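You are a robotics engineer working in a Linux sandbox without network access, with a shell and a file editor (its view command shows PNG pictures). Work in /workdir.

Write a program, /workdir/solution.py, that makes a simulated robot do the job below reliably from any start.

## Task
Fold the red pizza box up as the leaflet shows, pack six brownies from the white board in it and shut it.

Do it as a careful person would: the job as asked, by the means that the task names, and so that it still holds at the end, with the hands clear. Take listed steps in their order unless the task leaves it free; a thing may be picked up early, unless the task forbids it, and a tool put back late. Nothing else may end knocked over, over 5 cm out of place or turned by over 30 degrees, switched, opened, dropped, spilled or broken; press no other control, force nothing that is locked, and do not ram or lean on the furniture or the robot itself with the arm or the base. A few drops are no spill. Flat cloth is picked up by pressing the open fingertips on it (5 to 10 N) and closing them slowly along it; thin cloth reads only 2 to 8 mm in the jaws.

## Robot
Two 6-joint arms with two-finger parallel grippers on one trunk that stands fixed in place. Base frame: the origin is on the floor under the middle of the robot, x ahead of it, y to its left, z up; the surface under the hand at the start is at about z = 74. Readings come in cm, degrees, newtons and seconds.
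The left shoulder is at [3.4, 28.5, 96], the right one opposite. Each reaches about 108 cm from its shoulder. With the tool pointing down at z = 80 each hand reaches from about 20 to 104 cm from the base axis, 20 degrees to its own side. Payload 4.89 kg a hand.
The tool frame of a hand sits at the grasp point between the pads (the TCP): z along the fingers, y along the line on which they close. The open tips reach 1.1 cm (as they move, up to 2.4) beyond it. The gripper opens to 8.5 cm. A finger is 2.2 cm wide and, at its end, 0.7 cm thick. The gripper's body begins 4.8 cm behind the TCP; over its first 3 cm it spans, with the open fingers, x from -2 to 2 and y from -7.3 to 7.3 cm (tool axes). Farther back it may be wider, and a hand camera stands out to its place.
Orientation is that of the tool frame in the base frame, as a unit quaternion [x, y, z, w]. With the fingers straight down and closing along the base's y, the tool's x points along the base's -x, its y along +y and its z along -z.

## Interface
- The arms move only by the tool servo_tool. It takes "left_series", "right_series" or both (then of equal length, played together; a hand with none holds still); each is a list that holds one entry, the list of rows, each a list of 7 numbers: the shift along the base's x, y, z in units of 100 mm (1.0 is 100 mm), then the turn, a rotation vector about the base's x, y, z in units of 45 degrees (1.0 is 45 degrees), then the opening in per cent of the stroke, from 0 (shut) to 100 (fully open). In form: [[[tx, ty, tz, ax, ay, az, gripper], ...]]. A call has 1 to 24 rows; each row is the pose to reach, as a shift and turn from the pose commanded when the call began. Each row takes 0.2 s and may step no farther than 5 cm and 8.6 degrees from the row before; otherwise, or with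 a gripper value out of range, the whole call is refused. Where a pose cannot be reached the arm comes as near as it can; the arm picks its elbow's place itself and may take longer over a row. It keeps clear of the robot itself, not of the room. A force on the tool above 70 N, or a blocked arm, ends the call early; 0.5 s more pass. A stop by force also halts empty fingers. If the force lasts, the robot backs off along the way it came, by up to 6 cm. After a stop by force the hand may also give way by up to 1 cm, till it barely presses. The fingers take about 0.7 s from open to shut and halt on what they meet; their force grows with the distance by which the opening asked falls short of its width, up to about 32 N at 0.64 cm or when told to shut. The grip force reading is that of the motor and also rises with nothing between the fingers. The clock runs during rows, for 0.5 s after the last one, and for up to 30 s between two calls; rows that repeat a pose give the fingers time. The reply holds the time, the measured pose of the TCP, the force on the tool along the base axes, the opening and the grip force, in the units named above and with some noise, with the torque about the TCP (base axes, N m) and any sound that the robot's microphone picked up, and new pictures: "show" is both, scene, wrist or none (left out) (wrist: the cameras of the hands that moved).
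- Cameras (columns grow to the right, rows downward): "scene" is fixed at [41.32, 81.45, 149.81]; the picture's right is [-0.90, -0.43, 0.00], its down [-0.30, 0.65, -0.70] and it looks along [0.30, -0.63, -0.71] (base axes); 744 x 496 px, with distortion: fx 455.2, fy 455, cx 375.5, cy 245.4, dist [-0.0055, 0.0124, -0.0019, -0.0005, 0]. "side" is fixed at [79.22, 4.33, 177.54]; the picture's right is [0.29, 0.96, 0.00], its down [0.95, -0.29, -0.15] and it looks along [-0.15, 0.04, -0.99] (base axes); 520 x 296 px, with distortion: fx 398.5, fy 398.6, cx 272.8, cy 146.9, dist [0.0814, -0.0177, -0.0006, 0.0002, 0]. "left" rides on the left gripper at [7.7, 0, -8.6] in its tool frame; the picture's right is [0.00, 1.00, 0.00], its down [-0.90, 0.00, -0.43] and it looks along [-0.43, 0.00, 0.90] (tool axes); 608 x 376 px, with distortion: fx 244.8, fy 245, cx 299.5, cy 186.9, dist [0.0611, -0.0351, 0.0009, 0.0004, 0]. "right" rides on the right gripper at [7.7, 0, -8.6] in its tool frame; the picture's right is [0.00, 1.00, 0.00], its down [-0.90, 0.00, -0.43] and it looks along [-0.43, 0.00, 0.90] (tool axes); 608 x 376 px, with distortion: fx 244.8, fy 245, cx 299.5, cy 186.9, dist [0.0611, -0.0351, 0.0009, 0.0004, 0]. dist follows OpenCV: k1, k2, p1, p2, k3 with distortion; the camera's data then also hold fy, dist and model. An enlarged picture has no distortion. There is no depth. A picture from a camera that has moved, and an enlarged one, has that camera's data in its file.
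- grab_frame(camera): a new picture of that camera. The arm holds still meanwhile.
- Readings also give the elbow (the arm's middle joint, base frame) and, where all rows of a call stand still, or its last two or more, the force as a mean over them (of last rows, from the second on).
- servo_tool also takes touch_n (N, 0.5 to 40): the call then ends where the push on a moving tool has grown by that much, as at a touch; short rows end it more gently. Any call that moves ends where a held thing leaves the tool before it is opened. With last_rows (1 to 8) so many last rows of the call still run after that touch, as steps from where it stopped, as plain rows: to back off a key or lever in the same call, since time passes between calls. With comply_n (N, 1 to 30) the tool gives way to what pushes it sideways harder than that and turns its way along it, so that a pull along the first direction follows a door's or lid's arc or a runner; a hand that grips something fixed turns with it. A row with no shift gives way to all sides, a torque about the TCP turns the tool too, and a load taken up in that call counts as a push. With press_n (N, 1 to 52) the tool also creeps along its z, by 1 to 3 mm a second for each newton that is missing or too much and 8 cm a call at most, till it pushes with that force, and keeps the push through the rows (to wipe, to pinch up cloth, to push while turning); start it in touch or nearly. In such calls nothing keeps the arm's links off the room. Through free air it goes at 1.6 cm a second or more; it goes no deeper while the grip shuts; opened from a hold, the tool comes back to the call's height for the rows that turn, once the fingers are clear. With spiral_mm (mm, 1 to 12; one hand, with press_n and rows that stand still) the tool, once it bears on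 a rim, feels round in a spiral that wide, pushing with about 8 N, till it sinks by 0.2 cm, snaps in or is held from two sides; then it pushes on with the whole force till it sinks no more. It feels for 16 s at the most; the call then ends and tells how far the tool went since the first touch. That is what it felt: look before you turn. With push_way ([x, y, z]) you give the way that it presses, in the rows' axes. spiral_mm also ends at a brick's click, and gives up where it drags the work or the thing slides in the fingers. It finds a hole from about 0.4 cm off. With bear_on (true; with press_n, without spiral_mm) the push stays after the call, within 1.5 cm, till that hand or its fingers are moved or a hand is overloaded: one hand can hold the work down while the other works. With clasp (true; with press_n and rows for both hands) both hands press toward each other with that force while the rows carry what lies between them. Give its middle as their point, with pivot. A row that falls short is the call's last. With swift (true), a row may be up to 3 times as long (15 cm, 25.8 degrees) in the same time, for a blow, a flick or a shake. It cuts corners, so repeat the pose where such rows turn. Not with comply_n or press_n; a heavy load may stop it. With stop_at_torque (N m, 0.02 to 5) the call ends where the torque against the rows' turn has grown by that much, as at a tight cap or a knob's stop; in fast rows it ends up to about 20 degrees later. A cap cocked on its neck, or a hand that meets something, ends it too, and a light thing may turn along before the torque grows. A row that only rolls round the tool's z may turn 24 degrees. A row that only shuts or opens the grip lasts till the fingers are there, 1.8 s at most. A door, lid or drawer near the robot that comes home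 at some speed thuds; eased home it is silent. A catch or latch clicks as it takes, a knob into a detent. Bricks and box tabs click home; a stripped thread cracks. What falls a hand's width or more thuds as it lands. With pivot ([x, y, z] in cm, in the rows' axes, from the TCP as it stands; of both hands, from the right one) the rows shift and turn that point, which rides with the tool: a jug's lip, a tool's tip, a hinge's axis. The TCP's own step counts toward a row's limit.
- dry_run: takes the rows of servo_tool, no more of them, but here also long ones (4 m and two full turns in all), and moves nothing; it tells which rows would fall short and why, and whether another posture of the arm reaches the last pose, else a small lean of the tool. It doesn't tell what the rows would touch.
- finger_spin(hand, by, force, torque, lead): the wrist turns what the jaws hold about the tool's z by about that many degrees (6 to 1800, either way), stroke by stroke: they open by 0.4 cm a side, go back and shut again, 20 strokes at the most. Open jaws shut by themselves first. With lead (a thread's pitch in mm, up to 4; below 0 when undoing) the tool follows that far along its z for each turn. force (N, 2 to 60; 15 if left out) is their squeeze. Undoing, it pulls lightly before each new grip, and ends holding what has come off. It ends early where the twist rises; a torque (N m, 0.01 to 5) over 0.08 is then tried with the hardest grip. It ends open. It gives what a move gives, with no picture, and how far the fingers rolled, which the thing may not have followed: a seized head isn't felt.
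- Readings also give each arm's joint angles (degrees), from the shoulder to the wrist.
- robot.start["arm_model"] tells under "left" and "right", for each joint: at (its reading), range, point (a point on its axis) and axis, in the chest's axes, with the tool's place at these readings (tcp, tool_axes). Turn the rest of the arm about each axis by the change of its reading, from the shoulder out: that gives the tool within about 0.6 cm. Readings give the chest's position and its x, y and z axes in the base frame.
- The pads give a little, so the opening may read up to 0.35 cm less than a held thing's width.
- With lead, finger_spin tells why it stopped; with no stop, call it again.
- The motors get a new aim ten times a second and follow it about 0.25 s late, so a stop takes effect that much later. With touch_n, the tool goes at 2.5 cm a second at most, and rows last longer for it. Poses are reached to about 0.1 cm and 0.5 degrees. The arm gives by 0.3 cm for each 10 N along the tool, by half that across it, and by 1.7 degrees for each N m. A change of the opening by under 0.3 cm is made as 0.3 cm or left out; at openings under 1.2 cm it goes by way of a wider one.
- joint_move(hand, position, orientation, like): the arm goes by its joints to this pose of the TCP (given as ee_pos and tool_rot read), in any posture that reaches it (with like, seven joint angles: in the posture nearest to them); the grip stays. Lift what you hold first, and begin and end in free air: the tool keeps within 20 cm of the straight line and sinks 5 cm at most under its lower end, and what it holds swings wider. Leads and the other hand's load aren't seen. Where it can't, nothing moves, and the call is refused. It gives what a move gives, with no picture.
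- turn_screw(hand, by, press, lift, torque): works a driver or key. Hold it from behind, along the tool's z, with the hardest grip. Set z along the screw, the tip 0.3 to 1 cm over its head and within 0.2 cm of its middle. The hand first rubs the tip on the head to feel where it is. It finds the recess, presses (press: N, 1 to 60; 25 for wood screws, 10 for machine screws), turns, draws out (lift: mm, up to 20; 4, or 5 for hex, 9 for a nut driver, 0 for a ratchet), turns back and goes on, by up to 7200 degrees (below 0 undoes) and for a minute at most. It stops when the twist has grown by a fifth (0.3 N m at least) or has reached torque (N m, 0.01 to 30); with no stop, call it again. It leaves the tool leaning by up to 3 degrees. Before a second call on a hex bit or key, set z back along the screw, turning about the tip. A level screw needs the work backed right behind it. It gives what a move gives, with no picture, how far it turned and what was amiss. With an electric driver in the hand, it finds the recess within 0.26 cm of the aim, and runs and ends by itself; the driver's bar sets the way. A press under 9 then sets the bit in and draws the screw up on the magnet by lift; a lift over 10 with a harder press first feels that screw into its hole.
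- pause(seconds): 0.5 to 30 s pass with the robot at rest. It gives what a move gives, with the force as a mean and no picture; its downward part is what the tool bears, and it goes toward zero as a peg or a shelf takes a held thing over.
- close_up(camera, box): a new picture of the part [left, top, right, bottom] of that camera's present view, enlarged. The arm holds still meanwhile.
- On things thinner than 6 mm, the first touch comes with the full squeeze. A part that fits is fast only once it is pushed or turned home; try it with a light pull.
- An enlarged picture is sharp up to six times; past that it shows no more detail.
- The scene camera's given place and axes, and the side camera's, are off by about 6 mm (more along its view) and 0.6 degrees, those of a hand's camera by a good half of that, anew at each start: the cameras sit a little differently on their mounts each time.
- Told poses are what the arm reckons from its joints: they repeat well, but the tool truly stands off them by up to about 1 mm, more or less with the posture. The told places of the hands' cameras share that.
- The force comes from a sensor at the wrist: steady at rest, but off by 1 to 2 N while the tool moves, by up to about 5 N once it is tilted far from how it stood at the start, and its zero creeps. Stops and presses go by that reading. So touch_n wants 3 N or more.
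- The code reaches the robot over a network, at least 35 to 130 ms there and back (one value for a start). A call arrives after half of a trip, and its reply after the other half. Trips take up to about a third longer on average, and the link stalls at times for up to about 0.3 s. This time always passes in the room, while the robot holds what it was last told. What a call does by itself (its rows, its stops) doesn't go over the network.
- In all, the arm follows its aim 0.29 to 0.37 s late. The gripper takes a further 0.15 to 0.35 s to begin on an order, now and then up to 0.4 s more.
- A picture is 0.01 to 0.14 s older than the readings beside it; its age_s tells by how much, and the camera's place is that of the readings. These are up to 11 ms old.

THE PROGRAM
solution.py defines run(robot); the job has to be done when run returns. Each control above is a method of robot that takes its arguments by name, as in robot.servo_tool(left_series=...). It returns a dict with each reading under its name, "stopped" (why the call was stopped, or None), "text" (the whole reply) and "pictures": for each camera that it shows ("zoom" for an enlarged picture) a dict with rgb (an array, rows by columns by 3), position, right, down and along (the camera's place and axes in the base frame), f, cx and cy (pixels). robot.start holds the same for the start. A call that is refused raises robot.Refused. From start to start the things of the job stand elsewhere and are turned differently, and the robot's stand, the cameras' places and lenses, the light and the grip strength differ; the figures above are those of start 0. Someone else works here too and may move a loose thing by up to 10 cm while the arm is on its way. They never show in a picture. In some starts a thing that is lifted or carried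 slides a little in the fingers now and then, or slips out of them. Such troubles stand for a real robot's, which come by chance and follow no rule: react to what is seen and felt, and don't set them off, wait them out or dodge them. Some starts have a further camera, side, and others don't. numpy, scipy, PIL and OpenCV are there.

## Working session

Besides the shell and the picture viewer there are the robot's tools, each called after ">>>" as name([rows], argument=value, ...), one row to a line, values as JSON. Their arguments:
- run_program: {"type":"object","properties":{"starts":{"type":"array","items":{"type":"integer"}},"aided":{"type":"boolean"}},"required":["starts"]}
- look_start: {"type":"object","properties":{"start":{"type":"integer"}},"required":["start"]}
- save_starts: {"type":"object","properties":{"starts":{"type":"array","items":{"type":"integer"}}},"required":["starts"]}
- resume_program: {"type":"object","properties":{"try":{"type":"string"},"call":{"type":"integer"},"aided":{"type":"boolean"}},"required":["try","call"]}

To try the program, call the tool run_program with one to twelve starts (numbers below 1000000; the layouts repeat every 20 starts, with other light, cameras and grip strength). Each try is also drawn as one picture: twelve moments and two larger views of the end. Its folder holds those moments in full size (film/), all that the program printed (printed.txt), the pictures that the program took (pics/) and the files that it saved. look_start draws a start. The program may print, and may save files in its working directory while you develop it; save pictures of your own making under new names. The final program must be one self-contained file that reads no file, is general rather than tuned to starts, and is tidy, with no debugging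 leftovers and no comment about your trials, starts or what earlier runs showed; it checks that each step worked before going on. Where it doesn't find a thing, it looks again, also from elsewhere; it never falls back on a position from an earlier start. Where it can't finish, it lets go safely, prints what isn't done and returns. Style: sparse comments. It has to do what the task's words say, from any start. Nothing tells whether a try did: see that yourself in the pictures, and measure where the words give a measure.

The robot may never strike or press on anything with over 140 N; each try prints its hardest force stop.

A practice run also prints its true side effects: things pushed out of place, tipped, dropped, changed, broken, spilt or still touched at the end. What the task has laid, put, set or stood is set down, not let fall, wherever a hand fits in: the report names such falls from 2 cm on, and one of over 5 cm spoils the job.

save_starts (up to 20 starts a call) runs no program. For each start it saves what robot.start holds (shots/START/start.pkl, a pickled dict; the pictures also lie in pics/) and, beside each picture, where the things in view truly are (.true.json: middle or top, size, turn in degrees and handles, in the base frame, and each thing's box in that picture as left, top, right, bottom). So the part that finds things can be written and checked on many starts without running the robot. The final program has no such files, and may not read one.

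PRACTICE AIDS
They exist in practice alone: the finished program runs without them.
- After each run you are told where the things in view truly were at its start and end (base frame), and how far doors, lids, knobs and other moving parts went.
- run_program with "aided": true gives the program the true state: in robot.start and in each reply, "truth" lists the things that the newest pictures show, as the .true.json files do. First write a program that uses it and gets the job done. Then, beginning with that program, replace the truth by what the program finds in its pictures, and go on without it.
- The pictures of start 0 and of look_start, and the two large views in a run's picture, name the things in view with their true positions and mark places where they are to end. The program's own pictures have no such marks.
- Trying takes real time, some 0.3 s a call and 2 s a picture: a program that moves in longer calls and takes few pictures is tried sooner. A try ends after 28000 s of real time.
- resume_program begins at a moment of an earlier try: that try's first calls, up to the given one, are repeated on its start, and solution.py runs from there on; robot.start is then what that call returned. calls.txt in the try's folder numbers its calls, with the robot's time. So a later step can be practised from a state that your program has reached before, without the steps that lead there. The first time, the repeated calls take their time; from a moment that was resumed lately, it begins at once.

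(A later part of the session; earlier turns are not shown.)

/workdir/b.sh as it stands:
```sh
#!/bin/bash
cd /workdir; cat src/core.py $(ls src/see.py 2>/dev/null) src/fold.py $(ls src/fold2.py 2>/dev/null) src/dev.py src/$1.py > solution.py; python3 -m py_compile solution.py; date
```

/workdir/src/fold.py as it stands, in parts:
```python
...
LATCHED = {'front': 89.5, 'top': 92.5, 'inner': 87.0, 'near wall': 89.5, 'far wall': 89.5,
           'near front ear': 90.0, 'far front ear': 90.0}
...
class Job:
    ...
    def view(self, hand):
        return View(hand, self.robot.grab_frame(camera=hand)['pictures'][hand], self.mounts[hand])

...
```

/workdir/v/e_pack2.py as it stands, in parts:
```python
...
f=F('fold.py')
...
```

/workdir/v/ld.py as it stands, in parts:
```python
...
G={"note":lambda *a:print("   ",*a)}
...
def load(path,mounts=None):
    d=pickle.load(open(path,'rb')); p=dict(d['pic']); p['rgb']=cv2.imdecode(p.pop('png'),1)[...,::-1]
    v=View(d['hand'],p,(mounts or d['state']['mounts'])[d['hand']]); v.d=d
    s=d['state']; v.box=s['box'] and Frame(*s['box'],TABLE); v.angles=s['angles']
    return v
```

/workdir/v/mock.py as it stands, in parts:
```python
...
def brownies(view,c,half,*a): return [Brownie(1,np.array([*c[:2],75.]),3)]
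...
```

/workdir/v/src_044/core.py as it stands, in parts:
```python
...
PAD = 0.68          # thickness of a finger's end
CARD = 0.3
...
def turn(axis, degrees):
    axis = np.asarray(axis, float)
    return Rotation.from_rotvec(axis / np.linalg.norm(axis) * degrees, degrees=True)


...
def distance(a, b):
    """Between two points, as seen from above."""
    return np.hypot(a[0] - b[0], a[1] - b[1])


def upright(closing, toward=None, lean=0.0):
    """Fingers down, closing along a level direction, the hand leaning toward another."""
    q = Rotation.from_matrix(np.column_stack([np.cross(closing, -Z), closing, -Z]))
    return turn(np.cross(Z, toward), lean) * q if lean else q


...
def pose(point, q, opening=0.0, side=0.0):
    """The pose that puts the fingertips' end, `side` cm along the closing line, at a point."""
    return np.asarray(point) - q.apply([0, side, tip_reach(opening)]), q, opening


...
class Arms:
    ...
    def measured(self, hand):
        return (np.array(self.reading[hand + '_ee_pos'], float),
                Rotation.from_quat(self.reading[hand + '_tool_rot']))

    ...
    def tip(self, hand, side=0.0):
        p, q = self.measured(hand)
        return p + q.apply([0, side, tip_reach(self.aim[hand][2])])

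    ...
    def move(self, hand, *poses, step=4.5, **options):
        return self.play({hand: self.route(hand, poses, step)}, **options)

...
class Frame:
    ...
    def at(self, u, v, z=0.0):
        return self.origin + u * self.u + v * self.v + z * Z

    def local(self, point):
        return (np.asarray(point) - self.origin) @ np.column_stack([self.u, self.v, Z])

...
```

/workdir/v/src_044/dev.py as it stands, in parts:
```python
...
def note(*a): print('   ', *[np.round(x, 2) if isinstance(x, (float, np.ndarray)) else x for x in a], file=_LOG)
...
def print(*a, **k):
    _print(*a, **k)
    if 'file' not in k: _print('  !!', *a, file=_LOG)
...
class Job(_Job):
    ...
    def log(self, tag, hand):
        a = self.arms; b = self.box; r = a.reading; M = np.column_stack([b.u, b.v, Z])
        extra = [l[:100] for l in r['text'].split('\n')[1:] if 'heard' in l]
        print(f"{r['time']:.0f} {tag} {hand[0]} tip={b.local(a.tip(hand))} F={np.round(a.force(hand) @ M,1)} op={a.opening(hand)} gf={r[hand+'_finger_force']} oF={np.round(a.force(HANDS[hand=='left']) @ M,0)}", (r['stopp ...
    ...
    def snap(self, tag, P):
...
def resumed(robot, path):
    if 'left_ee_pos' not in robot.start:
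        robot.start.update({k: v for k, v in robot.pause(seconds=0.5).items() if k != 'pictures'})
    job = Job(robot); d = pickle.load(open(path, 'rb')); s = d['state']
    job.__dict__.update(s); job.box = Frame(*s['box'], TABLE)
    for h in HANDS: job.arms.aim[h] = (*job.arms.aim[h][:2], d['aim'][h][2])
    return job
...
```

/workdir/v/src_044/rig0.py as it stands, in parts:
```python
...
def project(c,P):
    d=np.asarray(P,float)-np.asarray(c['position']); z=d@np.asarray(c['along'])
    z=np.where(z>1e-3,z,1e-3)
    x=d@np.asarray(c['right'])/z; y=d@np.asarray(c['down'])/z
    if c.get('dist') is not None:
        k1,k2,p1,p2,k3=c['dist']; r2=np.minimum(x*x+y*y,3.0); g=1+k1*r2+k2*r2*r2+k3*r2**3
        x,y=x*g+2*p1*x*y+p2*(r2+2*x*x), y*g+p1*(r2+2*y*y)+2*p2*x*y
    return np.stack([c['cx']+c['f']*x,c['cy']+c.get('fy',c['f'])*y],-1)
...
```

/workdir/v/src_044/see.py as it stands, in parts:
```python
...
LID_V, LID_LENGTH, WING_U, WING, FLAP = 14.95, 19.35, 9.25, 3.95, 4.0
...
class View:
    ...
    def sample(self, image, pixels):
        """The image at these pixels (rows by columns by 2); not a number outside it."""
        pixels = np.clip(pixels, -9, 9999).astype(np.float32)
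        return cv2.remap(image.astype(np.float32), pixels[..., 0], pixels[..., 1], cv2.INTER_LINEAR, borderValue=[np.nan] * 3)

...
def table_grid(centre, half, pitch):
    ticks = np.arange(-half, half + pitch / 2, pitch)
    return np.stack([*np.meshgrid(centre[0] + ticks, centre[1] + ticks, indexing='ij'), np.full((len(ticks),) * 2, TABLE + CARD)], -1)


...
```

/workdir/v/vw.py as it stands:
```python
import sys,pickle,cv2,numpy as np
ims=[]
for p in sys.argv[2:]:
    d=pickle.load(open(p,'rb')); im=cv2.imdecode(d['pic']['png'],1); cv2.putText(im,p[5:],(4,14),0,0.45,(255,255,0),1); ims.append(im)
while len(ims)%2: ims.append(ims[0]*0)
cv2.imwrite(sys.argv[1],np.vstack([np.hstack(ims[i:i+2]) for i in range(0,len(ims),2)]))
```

```bash
cd /workdir && for s in 13 19 15; do echo "=== $s"; grep -B9 -A11 '!! near wall' runs/044_start$s/log.txt | cut -c1-200; done; grep -h -E '^[0-9]+ (table|edge|risen)|felt' runs/044_start{4,9}/log.txt | cut -c1-150
```

```text
=== 13
43 combed l tip=[ 8.3  31.    1.49] F=[ 0.1  0.  -0.2] op=0.0 gf=26.7 oF=[-3.  1. 42.] 
49 combed l tip=[ 8.32 33.49  1.51] F=[ 0.6 -0.1 -0.3] op=0.0 gf=26.9 oF=[-2.  1. 41.] 
53 look#12 l [52.98 15.25] -16.9 q=192/216=0.89 d=0.05 err=[ 0.18 -0.05] 0.1 
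    hidden 0
57 card l tip=[-8.78  1.04  0.32] F=[ 0.1 -0.1  0.4] op=0.0 gf=24.0 oF=[-2.  1. 41.] stopped in row 5 (left hand): the force on the tool changed 
60 table l tip=[-15.15   0.94   0.01] F=[-9.2 -0.1  8.5] op=0.0 gf=24.9 oF=[-2.  1. 41.] 
61 edge l tip=[-15.05   0.97   0.01] F=[-16.7  -0.1  10.7] op=0.0 gf=23.5 oF=[-2.  1. 41.] 
64 risen l tip=[-12.88   1.01   2.18] F=[ 0.2 -0.   0. ] op=0.0 gf=24.5 oF=[ 3.  0. 40.] 
    felt -1.62 15
  !! near wall: the edge slipped off the finger
67 look#13 l [53.26 15.25] -17.5 q=134/169=0.79 d=0.08 err=[0.06 0.05] -0.5 NW=-4/0
72 card l tip=[-8.81  1.02  0.3 ] F=[0.3 0.4 0.9] op=0.0 gf=26.9 oF=[ 1.  0. 41.] stopped in row 6 (left hand): the force on the tool changed 
75 table l tip=[-15.06   0.97   0.02] F=[-6.5  1.6  7.3] op=0.0 gf=27.0 oF=[ 2.  1. 40.] 
76 edge l tip=[-14.98   0.95   0.  ] F=[-16.3   2.   10. ] op=0.0 gf=27.3 oF=[ 2.  1. 40.] 
79 risen l tip=[-14.11   1.01   2.1 ] F=[-17.    1.9   3.4] op=0.0 gf=27.5 oF=[ 3. -1. 41.] 
    felt -0.44 15
86 peak l tip=[-7.62  0.99  2.79] F=[-5.3  0.5  1.7] op=0.0 gf=27.5 oF=[ 3. -1. 41.] 
95 look#14 l [53.32 15.26] -17.8 q=111/144=0.77 d=0.09 err=[0.02 0.16] 0.2 NW=79/77
100 wall held l tip=[-10.04   3.98   2.4 ] F=[ 0.6 -2.6  0.4] op=0.31 gf=28.6 oF=[ 2. -1. 41.] 
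110 look#15 l [48.05 11.57] 0.4 q=134/150=0.89 d=0.08 err=[-0.05  0.07] -0.6 
111 look#16 l [48.18 11.54] 0.4 q=141/150=0.94 d=0.07 err=[0.08 0.04] -0.6 
=== 19
30 bear r tip=[ 0.01 -3.51  0.78] F=[-0.9  5.9 41.1] op=3.12 gf=5.0 oF=[-0. -1.  1.] 
30 look#14 l [63.13 19.64] -4.9 q=126/162=0.78 d=0.07 err=[ 0.03 -0.06] 0.1 
32 look#15 l [63.13 19.63] -4.8 q=166/243=0.68 d=0.05 err=[ 0.03 -0.07] 0.2 
    hidden 0
38 card l tip=[-8.75  1.1   0.3 ] F=[1.4 0.1 1.4] op=0.0 gf=35.0 oF=[-0.  5. 41.] stopped in row 5 (left hand): the force on the tool changed 
41 table l tip=[-15.05   0.97   0.  ] F=[-6.2 -0.7  6.5] op=0.0 gf=35.4 oF=[-0.  5. 41.] 
42 edge l tip=[-14.96   0.97   0.01] F=[-15.6  -0.4  10.5] op=0.0 gf=35.0 oF=[ 0.  6. 40.] 
45 risen l tip=[-12.55   1.01   2.25] F=[-0.1 -0.3  0.7] op=0.0 gf=34.8 oF=[ 2.  3. 42.] 
    felt -1.91 15
  !! near wall: the edge slipped off the finger
48 look#16 l [63.53 19.5 ] -5.6 q=144/185=0.78 d=0.08 err=[ 0.03 -0.1 ] -0.6 NW=1/0
52 card l tip=[-8.79  0.99  0.3 ] F=[-0.5 -1.4  2.4] op=0.0 gf=35.7 oF=[ 2.  2. 42.] stopped in row 6 (left hand): the force on the tool changed 
55 table l tip=[-15.06   0.99   0.01] F=[-6.2 -0.1  6.8] op=0.0 gf=35.5 oF=[ 3.  3. 42.] 
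56 edge l tip=[-14.96   0.99   0.  ] F=[-15.1   0.1  10.1] op=0.0 gf=35.7 oF=[ 3.  3. 42.] 
60 risen l tip=[-13.96   1.05   2.16] F=[-17.    2.5   4. ] op=0.0 gf=35.6 oF=[ 6.  3. 41.] 
    felt -0.56 15
67 peak l tip=[-7.45  1.04  2.79] F=[-4.5 -0.7  1.6] op=0.0 gf=34.7 oF=[ 5.  3. 42.] 
76 look#17 l [63.72 19.4 ] -6.1 q=107/141=0.76 d=0.08 err=[ 0.02 -0.1 ] -0.1 NW=77/77
81 wall held l tip=[-10.06   4.08   2.46] F=[-0.8 -0.7  0. ] op=0.29 gf=38.3 oF=[ 5.  3. 42.] 
89 look#18 l [57.86 22.92] -0.2 q=134/150=0.89 d=0.07 err=[ 0.06 -0.08] -0.2 
90 look#19 l [57.86 22.88] -0.2 q=133/150=0.89 d=0.07 err=[ 0.06 -0.12] -0.2 
=== 15
21 bear r tip=[-0.08 -3.5   0.79] F=[ 0.5  6.8 42. ] op=3.2 gf=6.4 oF=[ 0. -0.  0.] 
21 look#10 l [56.13 24.02] 14.0 q=128/162=0.79 d=0.07 err=[0.03 0.12] -0.0 
24 look#11 l [56.17 23.94] 14.0 q=178/234=0.76 d=0.05 err=[0.07 0.04] -0.0 
    hidden 0
28 card l tip=[-8.81  0.96  0.32] F=[ 0.4 -0.2  0.6] op=0.0 gf=23.5 oF=[-0.  6. 42.] stopped in row 5 (left hand): the force on the tool changed 
31 table l tip=[-15.1    0.99  -0.01] F=[-5.7  1.   8.4] op=0.0 gf=23.2 oF=[ 0.  6. 42.] 
33 edge l tip=[-14.96   1.01   0.  ] F=[-16.4   1.   10.5] op=0.0 gf=23.2 oF=[ 0.  6. 41.] 
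36 risen l tip=[-11.44   1.01   2.22] F=[-0.4 -0.5  0.3] op=0.0 gf=23.4 oF=[ 2.  4. 41.] 
    felt -3.04 15
  !! near wall: the edge slipped off the finger
39 look#12 l [56.39 23.99] 13.4 q=146/179=0.82 d=0.07 err=[-0.01  0.09] 0.4 NW=0/0
43 card l tip=[-8.79  0.99  0.29] F=[ 0.4 -0.3  0.6] op=0.0 gf=18.3 oF=[ 2.  4. 41.] stopped in row 6 (left hand): the force on the tool changed 
46 table l tip=[-15.08   0.96   0.  ] F=[-5.   0.4  7.8] op=0.0 gf=18.0 oF=[ 3.  4. 41.] 
48 edge l tip=[-14.96   0.97   0.  ] F=[-15.8  -1.   10.2] op=0.0 gf=17.9 oF=[ 3.  5. 41.] 
50 risen l tip=[-13.02   0.97   2.19] F=[-0.4  0.1  0.6] op=0.0 gf=18.5 oF=[ 2.  2. 44.] 
    felt -1.47 15
  !! near wall: the edge slipped off the finger
53 look#13 l [56.75 24.01] 12.6 q=141/175=0.81 d=0.07 err=[-0.05  0.11] 0.6 NW=-1/0
59 card l tip=[-8.8   1.09  0.3 ] F=[ 0.3 -0.3  0.3] op=0.0 gf=21.6 oF=[ 3.  2. 43.] stopped in row 6 (left hand): the force on the tool changed 
62 table l tip=[-15.06   1.01   0.  ] F=[-5.2 -0.6  6.7] op=0.0 gf=20.5 oF=[ 3.  3. 43.] 
63 edge l tip=[-14.93   0.99   0.  ] F=[-16.9   1.3  10.4] op=0.0 gf=20.8 oF=[ 4.  3. 42.] 
66 risen l tip=[-14.04   1.09   2.11] F=[-19.1   0.8   3.9] op=0.0 gf=21.1 oF=[ 7.  3. 42.] 
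    felt -0.5 15
74 peak l tip=[-7.58  1.01  2.77] F=[-6.  -0.8  1.8] op=0.0 gf=21.4 oF=[ 5.  2. 43.] 
83 look#14 l [56.91 23.98] 12.2 q=108/141=0.77 d=0.08 err=[0.01 0.08] 0.2 NW=77/77
89 wall held l tip=[-10.06   4.01   2.39] F=[-3.5  0.9  2.2] op=0.31 gf=24.1 oF=[ 5.  2. 43.] 
98 look#15 l [52.92 22.62] 0.6 q=135/150=0.90 d=0.07 err=[0.02 0.12] -0.4 
100 look#16 l [52.92 22.6 ] 0.6 q=135/150=0.90 d=0.07 err=[0.02 0.1 ] -0.4 
30 table l tip=[-15.13   0.96   0.  ] F=[-7.6 -0.3  5.5] op=0.0 gf=27.7 oF=[-3.  5. 42.] 
32 edge l tip=[-15.01   0.95   0.01] F=[-16.4   1.2   8.5] op=0.0 gf=28.1 oF=[-2.  5. 42.] 
35 risen l tip=[-13.99   1.03   2.13] F=[-17.    3.7   2.1] op=0.0 gf=28.2 oF=[ 2.  4. 40.] 
    felt -0.55 15
83 table l tip=[14.97  1.01  0.  ] F=[2.6 0.1 3.8] op=0.0 gf=27.7 oF=[-5.  3. 42.] 
85 edge l tip=[14.82  1.    0.01] F=[16.2  0.2  0.3] op=0.0 gf=27.6 oF=[-6.  3. 42.] 
88 risen l tip=[13.86  1.05  2.45] F=[15.6  1.7  2.6] op=0.0 gf=28.1 oF=[-7.  3. 43.] 
    felt -0.48 15
170 table r tip=[  0.09 -20.89  -0.  ] F=[-1.  -2.3  4.1] op=0.0 gf=24.4 oF=[-1. -5. 35.] 
172 edge r tip=[  0.08 -20.58   0.03] F=[ -0.2 -14.9   4.7] op=0.0 gf=24.9 oF=[-1. -3. 35.] 
174 risen r tip=[  0.13 -19.54   2.5 ] F=[ -1.7 -14.6   5. ] op=0.0 gf=24.4 oF=[-2.  5. 34.] 
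    felt -0.72 15
254 table l tip=[-13.86  23.95  -0.14] F=[-5.1  0.9  1. ] op=0.0 gf=27.8 oF=[-5.  3. 44.] 
256 edge l tip=[-13.7   23.95  -0.11] F=[-18.6   2.    5.6] op=0.0 gf=27.8 oF=[-3.  3. 44.] 
259 risen l tip=[-12.5   24.     1.64] F=[-18.2   3.8   0.9] op=0.0 gf=28.9 oF=[ 1.  0. 42.] 
    felt -0.93 15
277 table l tip=[13.74 23.99  0.01] F=[ 1.5 -0.5  2.1] op=0.0 gf=27.8 oF=[ 1.  0. 45.] 
278 edge l tip=[13.44 24.04  0.03] F=[16.2  1.9 -0.4] op=0.0 gf=27.6 oF=[-2. -1. 46.] 
281 risen l tip=[12.37 24.15  2.13] F=[16.   3.2  2.3] op=0.0 gf=28.0 oF=[-5. -1. 46.] 
    felt -0.77 15
301 table l tip=[-0.01 38.95  0.02] F=[-1.2  5.9  3.4] op=0.0 gf=27.7 oF=[-3. -1. 46.] 
302 edge l tip=[-0.01 38.81  0.02] F=[-1.5 17.6  3.2] op=0.0 gf=28.6 oF=[-3. -1. 46.] 
305 risen l tip=[ 0.04 37.89  2.14] F=[-2.2 17.3  6.2] op=0.0 gf=27.9 oF=[-3. -2. 46.] 
    felt -0.35 15
31 table l tip=[-15.06   1.01   0.  ] F=[-7.4 -1.8  6.1] op=0.0 gf=23.3 oF=[-2.  5. 40.] 
33 edge l tip=[-14.93   1.02   0.01] F=[-15.4   1.1   7.1] op=0.0 gf=22.9 oF=[-2.  5. 40.] 
36 risen l tip=[-13.75   1.08   2.15] F=[-16.9   2.3   2.2] op=0.0 gf=23.3 oF=[ 2.  1. 41.] 
    felt -0.77 15
84 table l tip=[15.11  0.96  0.02] F=[2.6 0.3 3.8] op=0.0 gf=22.7 oF=[-2.  6. 42.] 
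86 edge l tip=[14.87  1.    0.05] F=[15.  -1.5  0.7] op=0.0 gf=23.1 oF=[-2.  5. 42.] 
89 risen l tip=[13.84  1.06  2.47] F=[15.7  0.8  2.5] op=0.0 gf=23.6 oF=[-4.  4. 43.] 
    felt -0.49 15
177 table r tip=[ -0.   -20.93  -0.03] F=[-0.1 -3.1  5.5] op=0.0 gf=18.8 oF=[-0. -5. 35.] 
178 edge r tip=[  0.02 -20.71  -0.05] F=[ -0.7 -14.9   7.5] op=0.0 gf=18.2 oF=[-1. -3. 35.] 
181 risen r tip=[  0.01 -19.59   2.41] F=[ -2.3 -15.8   4.5] op=0.0 gf=18.1 oF=[-1.  4. 35.] 
    felt -0.73 15
265 table l tip=[-13.78  23.95  -0.1 ] F=[-3.8  0.5 -0.1] op=0.0 gf=21.0 oF=[-2.  3. 46.] 
266 edge l tip=[-13.64  23.94  -0.09] F=[-16.8   2.3   3.7] op=0.0 gf=20.0 oF=[-2.  3. 46.] 
269 risen l tip=[-12.76  23.98   1.78] F=[-17.4   3.6   1.2] op=0.0 gf=20.9 oF=[ 3.  2. 45.] 
    felt -0.68 5
290 table l tip=[13.76 23.99  0.02] F=[2.4 0.6 2.8] op=0.0 gf=23.1 oF=[ 1.  3. 44.] 
292 edge l tip=[13.47 24.06  0.02] F=[15.7  1.6 -0.2] op=0.0 gf=23.0 oF=[-1.  1. 45.] 
293 edge l tip=[13.38 24.06  0.03] F=[17.7  2.9 -0.1] op=0.0 gf=23.1 oF=[-2.  1. 45.] 
296 risen l tip=[12.43 24.12  2.09] F=[18.3  1.4  4.4] op=0.0 gf=23.5 oF=[-4. -1. 46.] 
    felt -0.73 15
317 table l tip=[ 0.05 38.98  0.02] F=[-0.7  9.6  3.7] op=0.0 gf=22.9 oF=[-4. -1. 45.] 
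318 edge l tip=[ 0.04 38.9   0.01] F=[-1.  18.5  3.2] op=0.0 gf=22.6 oF=[-4. -2. 46.] 
322 risen l tip=[ 0.03 38.07  2.02] F=[-1.5 18.2  4.9] op=0.0 gf=23.1 oF=[-4. -3. 46.] 
    felt -0.24 15
```

```bash
cd /workdir && awk '$2>236 && $2<256' runs/044_start16/calls.txt; cat > src/p1.py <<'EOF'

def main(robot):
    job = resumed(robot, '/workdir/runs/044_start16/view027.pkl'); arms = job.arms; box = job.box
    job.half = 9; job.fixed = LATCHED
    arms.aim['left'] = (*arms.aim['left'][:2], 0.0)
    hand = 'left'; out = -box.u; closing = box.u; length = WING
    hinge = box.at(-WING_U, 24, CARD / 2); side = PAD; overhang = -3
    def finger(outward, up):
        return pose(hinge + outward * out + up * Z, upright(closing, out, overhang), side=side)
    def info(tag):
        job.log(tag, hand); note(arms.measured(hand)[0] - arms.aim[hand][0], arms.reading['left_joint angles'], arms.reading['left_torque'])
    info('start')
    low, beside = arms.tip(hand, side)[2] - hinge[2] - CARD - 0.1, length + 0.9
    note('low', low)
    arms.move(hand, finger(-1.6, 2.2), finger(beside, 2.2), finger(beside, 0.8)); info('above')
    for k, row in enumerate([finger(beside, low + 0.3), finger(beside, low), *[finger(outward, low) for outward in np.linspace(beside, length - 0.2, 5)[1:]]]):
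        try: arms.move(hand, row)
        except Failed as e: print(e)
        info(f'row{k}')
    job.snap('edge', hinge + 3 * out)
    for n in range(3):
        arms.move(hand, finger(beside, 1.0), finger(beside, 2.2), finger(-1.6, 2.2), finger(-1.6, 0.3))
        try:
            arms.move(hand, finger(-1.6, 2.2), finger(beside, 2.2), finger(beside, 0.8), finger(beside, low + 0.3), finger(beside, low),
                  *[finger(outward, low) for outward in np.linspace(beside, length - 0.2 - 0.1 * n, 5)])
        except Failed as e: print(e)
        info(f'dyn{n}')
EOF
./b.sh p1
```

```text
134 237.6 s servo_tool
135 237.6 s grab_frame
136 239.2 s servo_tool
137 240.4 s servo_tool
138 242.4 s servo_tool
139 242.4 s grab_frame
140 244.6 s servo_tool
141 246.3 s servo_tool
142 249.4 s servo_tool
143 250.7 s servo_tool
144 252.3 s servo_tool
145 252.3 s grab_frame
146 253.7 s servo_tool
147 255.1 s servo_tool
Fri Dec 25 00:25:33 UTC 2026
```

>>> resume_program(try="044_start16", call=141, aided=true)

```text
start 16: the program ran to its end; ended at 268 s after 15 calls; force stops 0; side effects: cake box lid is still touched; cake box left dust is still touched; picture: runs/045_start16/film.png
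truly, at the start (base frame, cm): red pizza box middle [48.5, 17.2, 74.1], turned 7.0 degrees; brownie middle [39.7, -11.2, 76.2], turned 80.0 degrees; red pizza box inside top [48.5, 17.3, 74.3], turned 7.0 degrees; brownie middle [38.6, -19.2, 76.2], turned 77.0 degrees; brownie middle [54.4, -21.4, 76.2], turned 78.0 degrees; brownie middle [46.5, -20.3, 76.2], turned 87.0 degrees; brownie middle [47.6, -12.3, 76.2], turned 84.0 degrees; brownie middle [55.5, -13.4, 76.2], turned 85.0 degrees; skinning box left clip middle [57.3, -37.5, 74.6], turned to 0.0 degrees (shut 0.0, open 90.0); skinning box front clip middle [47.0, -30.1, 74.6], turned to 0.0 degrees (shut 0.0, open 90.0); skinning box lid middle [47.0, -37.5, 75.7], turned -180.0 degrees; skinning box back clip middle [47.0, -44.8, 74.6], turned to 0.0 degrees (shut 0.0, open 90.0); white board middle [47.1, -16.3, 74.5], turned -98.0 degrees; skinning box right clip middle [36.7, -37.5, 74.6], turned to 0.0 degrees (shut 0.0, open 90.0); tea towel middle [75.5, -22.1, 76.0], its own corners [[76.9, -36.7, 74.1], [81.7, -23.0, 74.1], [70.2, -10.9, 74.1], [70.5, -21.1, 76.4]], 21% lying open; leaflet middle [75.8, 20.3, 87.3], turned -91.0 degrees
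truly, at the end (base frame, cm): red pizza box middle [46.4, 9.9, 74.2], turned 0.0 degrees; brownie middle [39.7, -11.2, 76.2], turned 80.0 degrees; red pizza box inside top [46.4, 10.0, 74.3], turned 0.0 degrees; brownie middle [38.6, -19.2, 76.2], turned 77.0 degrees; brownie middle [54.4, -21.4, 76.2], turned 78.0 degrees; brownie middle [46.5, -20.3, 76.2], turned 87.0 degrees; brownie middle [47.6, -12.3, 76.2], turned 84.0 degrees; brownie middle [55.5, -13.4, 76.2], turned 85.0 degrees; red pizza box left lid wing middle [35.1, 34.7, 74.2], turned to 0.4 degrees (shut 90.0, open 0.0); red pizza box back wall middle [46.3, 22.5, 74.1], turned to -0.1 degrees (shut 90.0, open 0.0); red pizza box lid middle [46.2, 34.5, 74.1], turned to 0.2 degrees (shut 90.0, open 0.0); red pizza box left back ear middle [39.3, 19.6, 76.6], turned to 91.3 degrees (shut 90.0, open 0.0); red pizza box right back ear middle [53.3, 19.8, 76.6], turned to 89.4 degrees (shut 90.0, open 0.0); red pizza box right lid wing middle [57.3, 34.9, 74.2], turned to 0.4 degrees (shut 90.0, open 0.0); red pizza box lid flap middle [46.1, 46.1, 74.1], turned to 0.0 degrees (shut 90.0, open 0.0); red pizza box left side middle [36.7, 9.8, 76.6], turned to 88.9 degrees (shut 90.0, open 0.0)
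truly, parts that move: skinning box left clip turns from 0 (shut) to 90 (open) degrees: 0 at the start, 0 to 0 on the way, 0 at the end; skinning box front clip turns from 0 (shut) to 90 (open) degrees: 0 at the start, 0 to 0 on the way, 0 at the end; skinning box back clip turns from 0 (shut) to 90 (open) degrees: 0 at the start, 0 to 0 on the way, 0 at the end; skinning box right clip turns from 0 (shut) to 90 (open) degrees: 0 at the start, 0 to 0 on the way, 0 at the end; red pizza box right side turns from 90 (shut) to 0 (open) degrees: 0 at the start, 0 to 131.5 on the way, 89 at the end; red pizza box back wall turns from 90 (shut) to 0 (open) degrees: -0 at the start, -0.2 to 0.5 on the way, -0.1 at the end; red pizza box right back ear turns from 90 (shut) to 0 (open) degrees: 0 at the start, 0 to 157 on the way, 89.4 at the end; red pizza box left back ear turns from 90 (shut) to 0 (open) degrees: 0 at the start, 0 to 160.2 on the way, 91.3 at the end
```

```bash
cd /workdir; cat runs/045_start16/log.txt | cut -c1-220
```

```text
246 start l tip=[-8.38 23.94  0.31] F=[0.1 0.2 0.7] op=0.0 gf=30.3 oF=[-1.  5. 46.] stopped in row 6 (left hand): the force on the tool changed 
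    [0. 0. 0.] [-9.6, 9.8, 0.0, 148.8, 155.3, 90.6, -99.5] [-0.04, 0.0, 0.02]
    low -0.28
248 above l tip=[-14.85  24.04   0.97] F=[0.4 0.2 0.5] op=0.0 gf=30.6 oF=[-0.  5. 46.] 
    [0. 0. 0.] [-12.2, 0.2, 0.0, 158.5, 156.1, 90.7, -102.1] [-0.03, 0.05, 0.02]
249 row0 l tip=[-14.73  23.91   0.26] F=[0.2 0.1 0.5] op=0.0 gf=30.6 oF=[-2.  5. 47.] 
    [ 0.05 -0.07  0.05] [-12.4, 2.8, 0.0, 158.5, 158.2, 90.2, -102.3] [-0.01, 0.02, 0.03]
250 row1 l tip=[-14.68  24.03   0.03] F=[1.2 1.4 2.8] op=0.0 gf=30.9 oF=[-1.  5. 46.] 
    [0.1  0.04 0.12] [-12.5, 3.6, 0.0, 158.7, 159.4, 90.3, -102.5] [-0.02, 0.0, 0.02]
251 row2 l tip=[-14.52  23.96   0.03] F=[-2.   0.5  4.3] op=0.0 gf=30.4 oF=[-1.  5. 46.] 
    [-0.02 -0.03  0.12] [-12.3, 3.9, 0.0, 158.3, 159.0, 90.3, -102.2] [0.03, 0.02, 0.05]
252 row3 l tip=[-14.26  23.99   0.02] F=[-1.9 -0.3  4.1] op=0.0 gf=30.8 oF=[-2.  5. 46.] 
    [-0.02  0.01  0.11] [-12.3, 4.1, 0.0, 157.9, 158.9, 90.3, -102.2] [0.03, 0.04, 0.03]
252 row4 l tip=[-13.95  23.97   0.03] F=[-4.   0.2  7. ] op=0.0 gf=30.5 oF=[-2.  5. 46.] 
    [ 0.   -0.02  0.12] [-12.0, 4.6, 0.0, 157.4, 158.8, 90.3, -101.9] [0.02, 0.09, 0.05]
253 row5 l tip=[-13.71  23.99   0.03] F=[-4.7  1.9  4.3] op=0.0 gf=30.8 oF=[-1.  5. 46.] 
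    [-0.02 -0.    0.12] [-11.9, 4.8, 0.0, 157.0, 158.5, 90.4, -101.7] [0.04, 0.08, 0.03]
    [1] edge: NWg=0 back=-0 lid=0 NBE=91 FBE=89 FWg=0 flap=0 ([46.4, 9.9, 74.2], 0.0, 0)
258 dyn0 l tip=[-13.74  23.98   0.03] F=[-3.8  0.8  4.8] op=0.0 gf=30.7 oF=[-1.  5. 46.] 
    [-0.06 -0.01  0.12] [-11.7, 4.9, 0.0, 157.1, 158.8, 90.5, -101.6] [0.01, 0.07, 0.03]
263 dyn1 l tip=[-13.72  24.02   0.02] F=[-6.3  0.8  5. ] op=0.0 gf=30.6 oF=[-2.  5. 46.] 
    [-0.13  0.02  0.11] [-11.8, 4.9, 0.0, 156.9, 158.6, 90.5, -101.6] [0.01, 0.09, 0.04]
268 dyn2 l tip=[-13.68  24.     0.02] F=[-7.1  0.9  5.1] op=0.0 gf=31.0 oF=[-2.  4. 46.] 
    [-0.19 -0.    0.11] [-11.7, 4.9, 0.0, 156.8, 158.4, 90.5, -101.6] [0.02, 0.13, 0.04]
```

```bash
cd /workdir && grep -h ' brownie r ' runs/044_start*/log.txt | sed -E 's/.*op=([0-9.]+) gf=([0-9.-]+).*/\1 \2/' | sort | awk '{n[$1]++; s[$1]+=$2} END{for(k in n) print k, n[k], s[k]/n[k]}' | sort; cd v; cat ld.py; python3 - <<'EOF'
import pickle,cv2,numpy as np
for n,pts in ((71,[(340,140),(340,122),(343,205),(335,195),(310,140),(112,248),(105,230),(200,260),(250,150),(30,200),(140,180),(300,235),(362,215)]),(79,[(360,92),(338,135),(338,121),(358,80),(345,205)])):
    d=pickle.load(open(f'../runs/044_start13/view0{n}.pkl','rb')); im=cv2.GaussianBlur(cv2.imdecode(d['pic']['png'],1),(0,0),1)[...,::-1]
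    print(n,[(p,im[p[1],p[0]].tolist()) for p in pts])
    print([(t['name'],t.get('centre'),t.get('tilt'),t.get('yaw'),t.get('size')) for t in d['truth'] if 'brownie' in t['name'] or 'board' in t['name']])
EOF
awk '$2>540' ../runs/044_start13/calls.txt | head -14
```

```text
3.92 1 2.8
4.0 2 2.2
4.04 2 2.05
4.08 7 1.64286
4.1 1 1.9
4.12 13 1.48462
4.13 4 1.475
4.16 7 1.32857
4.17 2 1.5
4.19 2 1.25
4.2 4 1.025
4.24 17 0.952941
4.25 8 0.9125
4.28 3 0.733333
4.32 2 0.6
4.33 1 0
4.35 1 0.1
4.39 1 6.2
import pickle,cv2,numpy as np,glob,sys
G={"note":lambda *a:print("   ",*a)}
exec(open('/workdir/src/core.py').read()+open('/workdir/src/see.py').read()+open('/workdir/src/fold.py').read(),G)
globals().update({k:v for k,v in G.items() if not k.startswith('__')})
np.set_printoptions(precision=2,suppress=True,linewidth=200)
def load(path,mounts=None):
    d=pickle.load(open(path,'rb')); p=dict(d['pic']); p['rgb']=cv2.imdecode(p.pop('png'),1)[...,::-1]
    v=View(d['hand'],p,(mounts or d['state']['mounts'])[d['hand']]); v.d=d
    s=d['state']; v.box=s['box'] and Frame(*s['box'],TABLE); v.angles=s['angles']
    return v
71 [((340, 140), [86, 64, 56]), ((340, 122), [61, 38, 33]), ((343, 205), [170, 123, 78]), ((335, 195), [139, 107, 90]), ((310, 140), [115, 42, 36]), ((112, 248), [149, 102, 73]), ((105, 230), [57, 41, 34]), ((200, 260), [73, 62, 58]), ((250, 150), [132, 129, 125]), ((30, 200), [94, 180, 187]), ((140, 180), [239, 232, 218]), ((300, 235), [63, 18, 15]), ((362, 215), [55, 21, 16])]
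[('brownie', [53.3, 6.1, 75.5], 0, 90.0, [4.5, 4.5, 2.5]), ('brownie', [42.5, 6.1, 75.5], 0, 90.0, [4.5, 4.5, 2.5]), ('brownie', [47.9, 6.1, 75.5], 0, 90.0, [4.5, 4.5, 2.5]), ('brownie', [53.3, -0.7, 75.5], 0, 90.0, [4.5, 4.5, 2.5]), ('brownie', [45.2, -1.8, 75.5], 169, -88.0, [4.5, 4.5, 2.5]), ('brownie', [59.2, -30.5, 76.2], 0, 73.0, [4.5, 4.5, 2.5])]
79 [((360, 92), [104, 77, 67]), ((338, 135), [84, 63, 56]), ((338, 121), [87, 64, 56]), ((358, 80), [111, 76, 61]), ((345, 205), [197, 143, 90])]
[('brownie', [53.3, 6.1, 75.5], 0, 90.0, [4.5, 4.5, 2.5]), ('brownie', [42.5, 6.1, 75.5], 0, 90.0, [4.5, 4.5, 2.5]), ('brownie', [47.9, 6.1, 75.5], 0, 90.0, [4.5, 4.5, 2.5]), ('brownie', [53.3, -0.7, 75.5], 0, 90.0, [4.5, 4.5, 2.5]), ('brownie', [45.0, -2.0, 75.5], 169, -88.0, [4.5, 4.5, 2.5]), ('brownie', [39.8, -0.7, 76.5], 90, 90.0, [4.5, 4.5, 2.5])]
326 541.6 s servo_tool
327 541.7 s grab_frame
328 542.8 s servo_tool
329 544.1 s servo_tool
330 545.1 s servo_tool
331 546.4 s servo_tool
332 546.4 s grab_frame
333 548.4 s servo_tool
334 548.4 s grab_frame
335 549.9 s servo_tool
336 549.9 s grab_frame
337 552.2 s servo_tool
338 552.3 s grab_frame
339 554.0 s servo_tool
```

```bash
cd /workdir && grep -B4 -A6 'op=4.39' runs/044_start*/log.txt | cut -c1-200; cp -r src v/src_044b 2>/dev/null; cd v && cat > t_lump.py <<'EOF'
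from ld import *
import re
Brownie = G['Brownie']
def brown_mask(view, known):
    r, g, b = view.rgb.transpose(2, 0, 1) + 3
    brown = ((g > 0.52 * r) & (g < 0.83 * r) & (b > 0.74 * g) & (r < 0.8 * np.percentile(r, 90))).astype(np.uint8)
    for brownie in known:
        corners = brownie.foot + turn(Z, brownie.yaw).apply(list(itertools.product((-2.45, 2.45), (-2.45, 2.45), (-0.5, 2.7))))
        cv2.fillConvexPoly(brown, cv2.convexHull(view.project(corners).round().astype(np.int32)), 0)
    return brown
def lumps(view, centre, half, known):
    pitch = 0.1
    grid = table_grid(centre, half, pitch) + 2.7 * Z
    brown = np.nan_to_num(view.sample(brown_mask(view, known), view.project(grid))) > 0.5
    brown = cv2.morphologyEx(brown.astype(np.uint8), cv2.MORPH_OPEN, cv2.getStructuringElement(cv2.MORPH_ELLIPSE, (15, 15)))
    found = []
    for outline in cv2.findContours(brown, cv2.RETR_EXTERNAL, cv2.CHAIN_APPROX_NONE)[0]:
        a, b, c, _ = corners = grid[0, 0] + pitch * np.pad(cv2.boxPoints(cv2.minAreaRect(outline))[:, ::-1], ((0, 0), (0, 1)))
        short, long = sorted([a - b, c - b], key=np.linalg.norm)
        fill = cv2.contourArea(outline) * pitch ** 2 / np.linalg.norm(np.cross(short, long))
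        found.append((corners.mean(0), np.linalg.norm(short), np.linalg.norm(long), fill, np.degrees(np.arctan2(long[1], long[0]))))
    return found
if __name__ == '__main__':
  for s in (13, 4, 9, 10, 15, 16, 17, 19, 1, 8, 12, 18):
    log = open(f'../runs/044_start{s}/log.txt').read()
    ns = [int(n) for n in re.findall(r'look#(\d+) r[^\n]*\n    packed', log)]
    for n in ns:
      for k, kind in ((n, 'box'), (n + 1, 'board')):
        try: v = load(f'../runs/044_start{s}/view{k:03d}.pkl')
        except FileNotFoundError: continue
        if v.hand != 'right' or n == ns[-1] and k > n and s != 13: continue
        centre, half = (v.box.origin, 11) if kind == 'box' else (v.d['state']['board'] + 4 * Y, 18)
        known = brownies(v, v.eye + 8 * X, 28)
        out = [f for f in lumps(v, centre, half, known) if f[1] > 1.9 and 3.3 < f[2] < 8]
        plain = [f for f in lumps(v, centre, half, []) if f[1] > 1.9 and 3.3 < f[2] < 8]
        inside = [b for b in known if np.abs(b.foot - centre)[:2].max() < half - 2]
        hit = sum(any(distance(b.foot, f[0]) < 2 for f in plain) for b in inside)
        if out or kind == 'board' and hit < len(inside): print(s, k, kind, f'{hit}/{len(inside)}', [(v.box.local(f[0])[:2], np.array(f[1:])) for f in out])
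EOF
python3 t_lump.py
```

```text
runs/044_start15/log.txt-    waiting [(0.64, [8.7, -29.2, 1.0]), (0.54, [8.1, -21.2, 1.0]), (0.51, [0.8, -29.8, 1.0]), (0.47, [17.0, -28.2, 0.3]), (0.44, [16.1, -20.5, 1.0])]
runs/044_start15/log.txt-    over 0.46650627 [60.93 -8.52 75.  ] [-0.03 -0.05  0.  ] 6.0
runs/044_start15/log.txt-    hover 0 6.2 [array([-0.29,  0.03])]
runs/044_start15/log.txt-438 ground r tip=[  8.04 -21.2    0.98] F=[-0.2  0.5  1.2] op=6.26 gf=0.4 oF=[-1. -1.  0.] stopped in row 14 (right hand): the force on the tool change
runs/044_start15/log.txt:442 brownie r tip=[  8.04 -21.22   1.48] F=[-0.3  0.1 -0.7] op=4.39 gf=6.2 oF=[-1. -0. -0.] 
runs/044_start15/log.txt-    nut [array([-0.06, -0.08])]
runs/044_start15/log.txt-    nut [array([0.01, 0.02])]
runs/044_start15/log.txt-    nut [array([ 0.01, -0.03]), array([-3.61, -0.08])]
runs/044_start15/log.txt-447 look#49 r [52.88 12.58] 0.0 q=122/173=0.71 d=0.04 err=[ 0.18 -0.12] 0.0 FBE=100/91
runs/044_start15/log.txt-450 set r tip=[-5.4   4.27  0.95] F=[-0.2  0.5 -0.7] op=4.22 gf=1.2 oF=[-1.  0. -0.] 
runs/044_start15/log.txt-454 look#50 r [52.84 12.68] 0.1 q=98/104=0.94 d=0.06 err=[ 0.14 -0.02] 0.1 
13 37 board 5/6 []
13 58 board 3/3 [(array([ 21.07, -31.39]), array([ 2.01,  4.93,  0.79, 86.63])), (array([ 17.04, -32.37]), array([ 2.2 ,  5.5 ,  0.73, 86.42])), (array([ 13.23, -19.11]), array([ 2.65,  4.18,  0.77, -7.13]))]
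13 65 board 2/2 [(array([ 21.13, -31.52]), array([ 2.05,  5.14,  0.7 , 85.24])), (array([ 12.82, -19.23]), array([2.6 , 4.5 , 0.78, 0.  ]))]
13 71 box 2/4 [(array([-2.76, -3.63]), array([4.59, 4.82, 0.91, 2.12]))]
13 72 board 1/1 [(array([ 21.12, -31.51]), array([ 1.94,  4.52,  0.8 , 88.03])), (array([ 12.67, -19.29]), array([2.7 , 4.3 , 0.79, 0.  ])), (array([-2.6, -5.8]), array([2.6 , 4.5 , 0.92, 0.  ]))]
13 79 box 2/4 [(array([-3.13, -3.94]), array([4.57, 4.71, 0.92, 2.73])), (array([-7.75, -2.35]), array([  2.5 ,   5.1 ,   0.88, -90.  ]))]
13 80 board 0/0 [(array([ 21.08, -31.16]), array([ 2.35,  5.96,  0.78, 84.56])), (array([ 17.83, -19.67]), array([ 2.84,  3.66,  0.72, 75.96])), (array([ 16.2 , -32.02]), array([  3.86,   6.  ,   0.64, -85.91])), (array([ 13.32, -19.4 ]), array([  2.31,   4.08,   0.75, -18.43])), (array([ -0.73, -36.88]), array([  2.7 ,   6.2 ,   0.67, -90.  ])), (array([-2.89, -5.99]), array([3. , 4.6, 0.9, 0. ]))]
4 35 board 1/6 []
4 42 board 0/5 []
4 49 board 0/4 []
4 56 board 1/4 []
4 63 board 0/3 []
4 69 board 1/3 []
4 76 board 0/2 []
4 83 board 0/1 []
4 90 board 0/1 []
9 35 board 6/6 [(array([ 21.43, -19.78]), array([  2.7 ,   6.1 ,   0.68, -90.  ]))]
9 66 board 2/2 [(array([ 21.58, -20.88]), array([  3.3 ,   3.8 ,   0.76, -90.  ]))]
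10 37 board 4/6 []
10 47 board 3/5 []
10 54 board 2/4 []
10 61 board 1/3 []
10 68 board 0/2 []
10 75 board 0/1 []
15 37 board 4/6 []
15 44 board 4/5 []
15 51 board 3/4 []
15 58 board 2/3 []
15 65 board 1/2 [(array([ 21.65, -32.05]), array([  2.  ,   3.9 ,   0.78, -90.  ]))]
15 72 board 1/1 [(array([ 21.45, -31.9 ]), array([  2.4 ,   5.2 ,   0.76, -90.  ]))]
16 36 board 4/6 []
16 43 board 4/5 []
17 37 board 4/6 []
17 44 board 4/5 []
17 51 board 3/4 []
17 72 board 1/1 [(array([ 11.87, -37.07]), array([  2.5 ,   5.2 ,   0.85, -90.  ]))]
19 40 board 4/6 [(array([  0.95, -37.75]), array([ 2.9 ,  4.7 ,  0.73, 90.  ]))]
19 47 board 4/5 []
19 57 board 3/4 [(array([  1.03, -37.85]), array([  3.84,   4.74,   0.68, -77.01]))]
19 64 board 3/4 [(array([ 18.6 , -23.01]), array([  1.93,   4.54,   0.76, -76.61])), (array([  1.26, -37.82]), array([ 4.75,  5.09,  0.65, 14.04]))]
19 71 board 2/3 []
19 78 board 2/2 [(array([  1.28, -37.78]), array([ 4.75,  5.07,  0.66, 14.04]))]
19 85 board 1/1 [(array([ 18.67, -22.95]), array([  2.02,   4.34,   0.74, -77.47])), (array([  0.66, -36.72]), array([ 2.5 ,  4.66,  0.73, 14.04]))]
1 36 board 3/6 [(array([ 23.21, -34.46]), array([  2.42,   4.47,   0.71, -86.42]))]
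1 43 board 2/5 []
1 53 board 2/4 []
1 59 board 2/4 []
1 66 board 2/3 [(array([ 16.44, -37.2 ]), array([  3.1 ,   4.7 ,   0.82, -90.  ])), (array([  8.45, -35.8 ]), array([  2.3 ,   4.4 ,   0.77, -90.  ]))]
1 79 board 1/2 [(array([  8.56, -36.46]), array([ 3.6 ,  6.  ,  0.76, 90.  ])), (array([  4.66, -35.99]), array([ 3.8 ,  6.3 ,  0.65, 90.  ])), (array([ -0.56, -33.66]), array([ 2.89,  3.71,  0.71, -6.34]))]
1 86 board 1/1 [(array([ -0.33, -35.78]), array([ 4.5 ,  7.3 ,  0.66, 90.  ]))]
8 35 board 5/6 []
8 42 board 4/5 []
8 49 board 3/4 []
8 73 board 1/1 [(array([ 17.08, -23.  ]), array([ 2.12,  6.17,  0.73, 72.72]))]
12 35 board 5/6 []
18 45 board 3/5 []
18 52 board 4/4 [(array([-13.41, -29.32]), array([  1.96,   3.65,   0.79, -84.81]))]
18 66 board 2/2 [(array([ -6.09, -42.02]), array([ 2.19,  4.1 ,  0.63, 58.24]))]
18 73 board 1/2 [(array([ -6.35, -42.25]), array([3.5, 3.6, 0.7, 0. ])), (array([-13.49, -30.92]), array([ 2.84,  5.69,  0.79, 86.42])), (array([-14.35, -36.  ]), array([  2.  ,   4.2 ,   0.74, -90.  ]))]
18 80 board 1/1 [(array([ -6.26, -42.2 ]), array([  3.5 ,   3.6 ,   0.71, -90.  ])), (array([-11.62, -41.64]), array([  3.05,   4.46,   0.67, -30.96]))]
```

```bash
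cd /workdir/v && python3 vw.py /tmp/a.png ../runs/044_start4/view{062,063}.pkl ../runs/044_start10/view{060,061}.pkl ../runs/044_start1/view079.pkl ../runs/044_start18/view073.pkl ../runs/044_start19/view064.pkl ../runs/044_start13/view080.pkl
```

```text
(no output)
```

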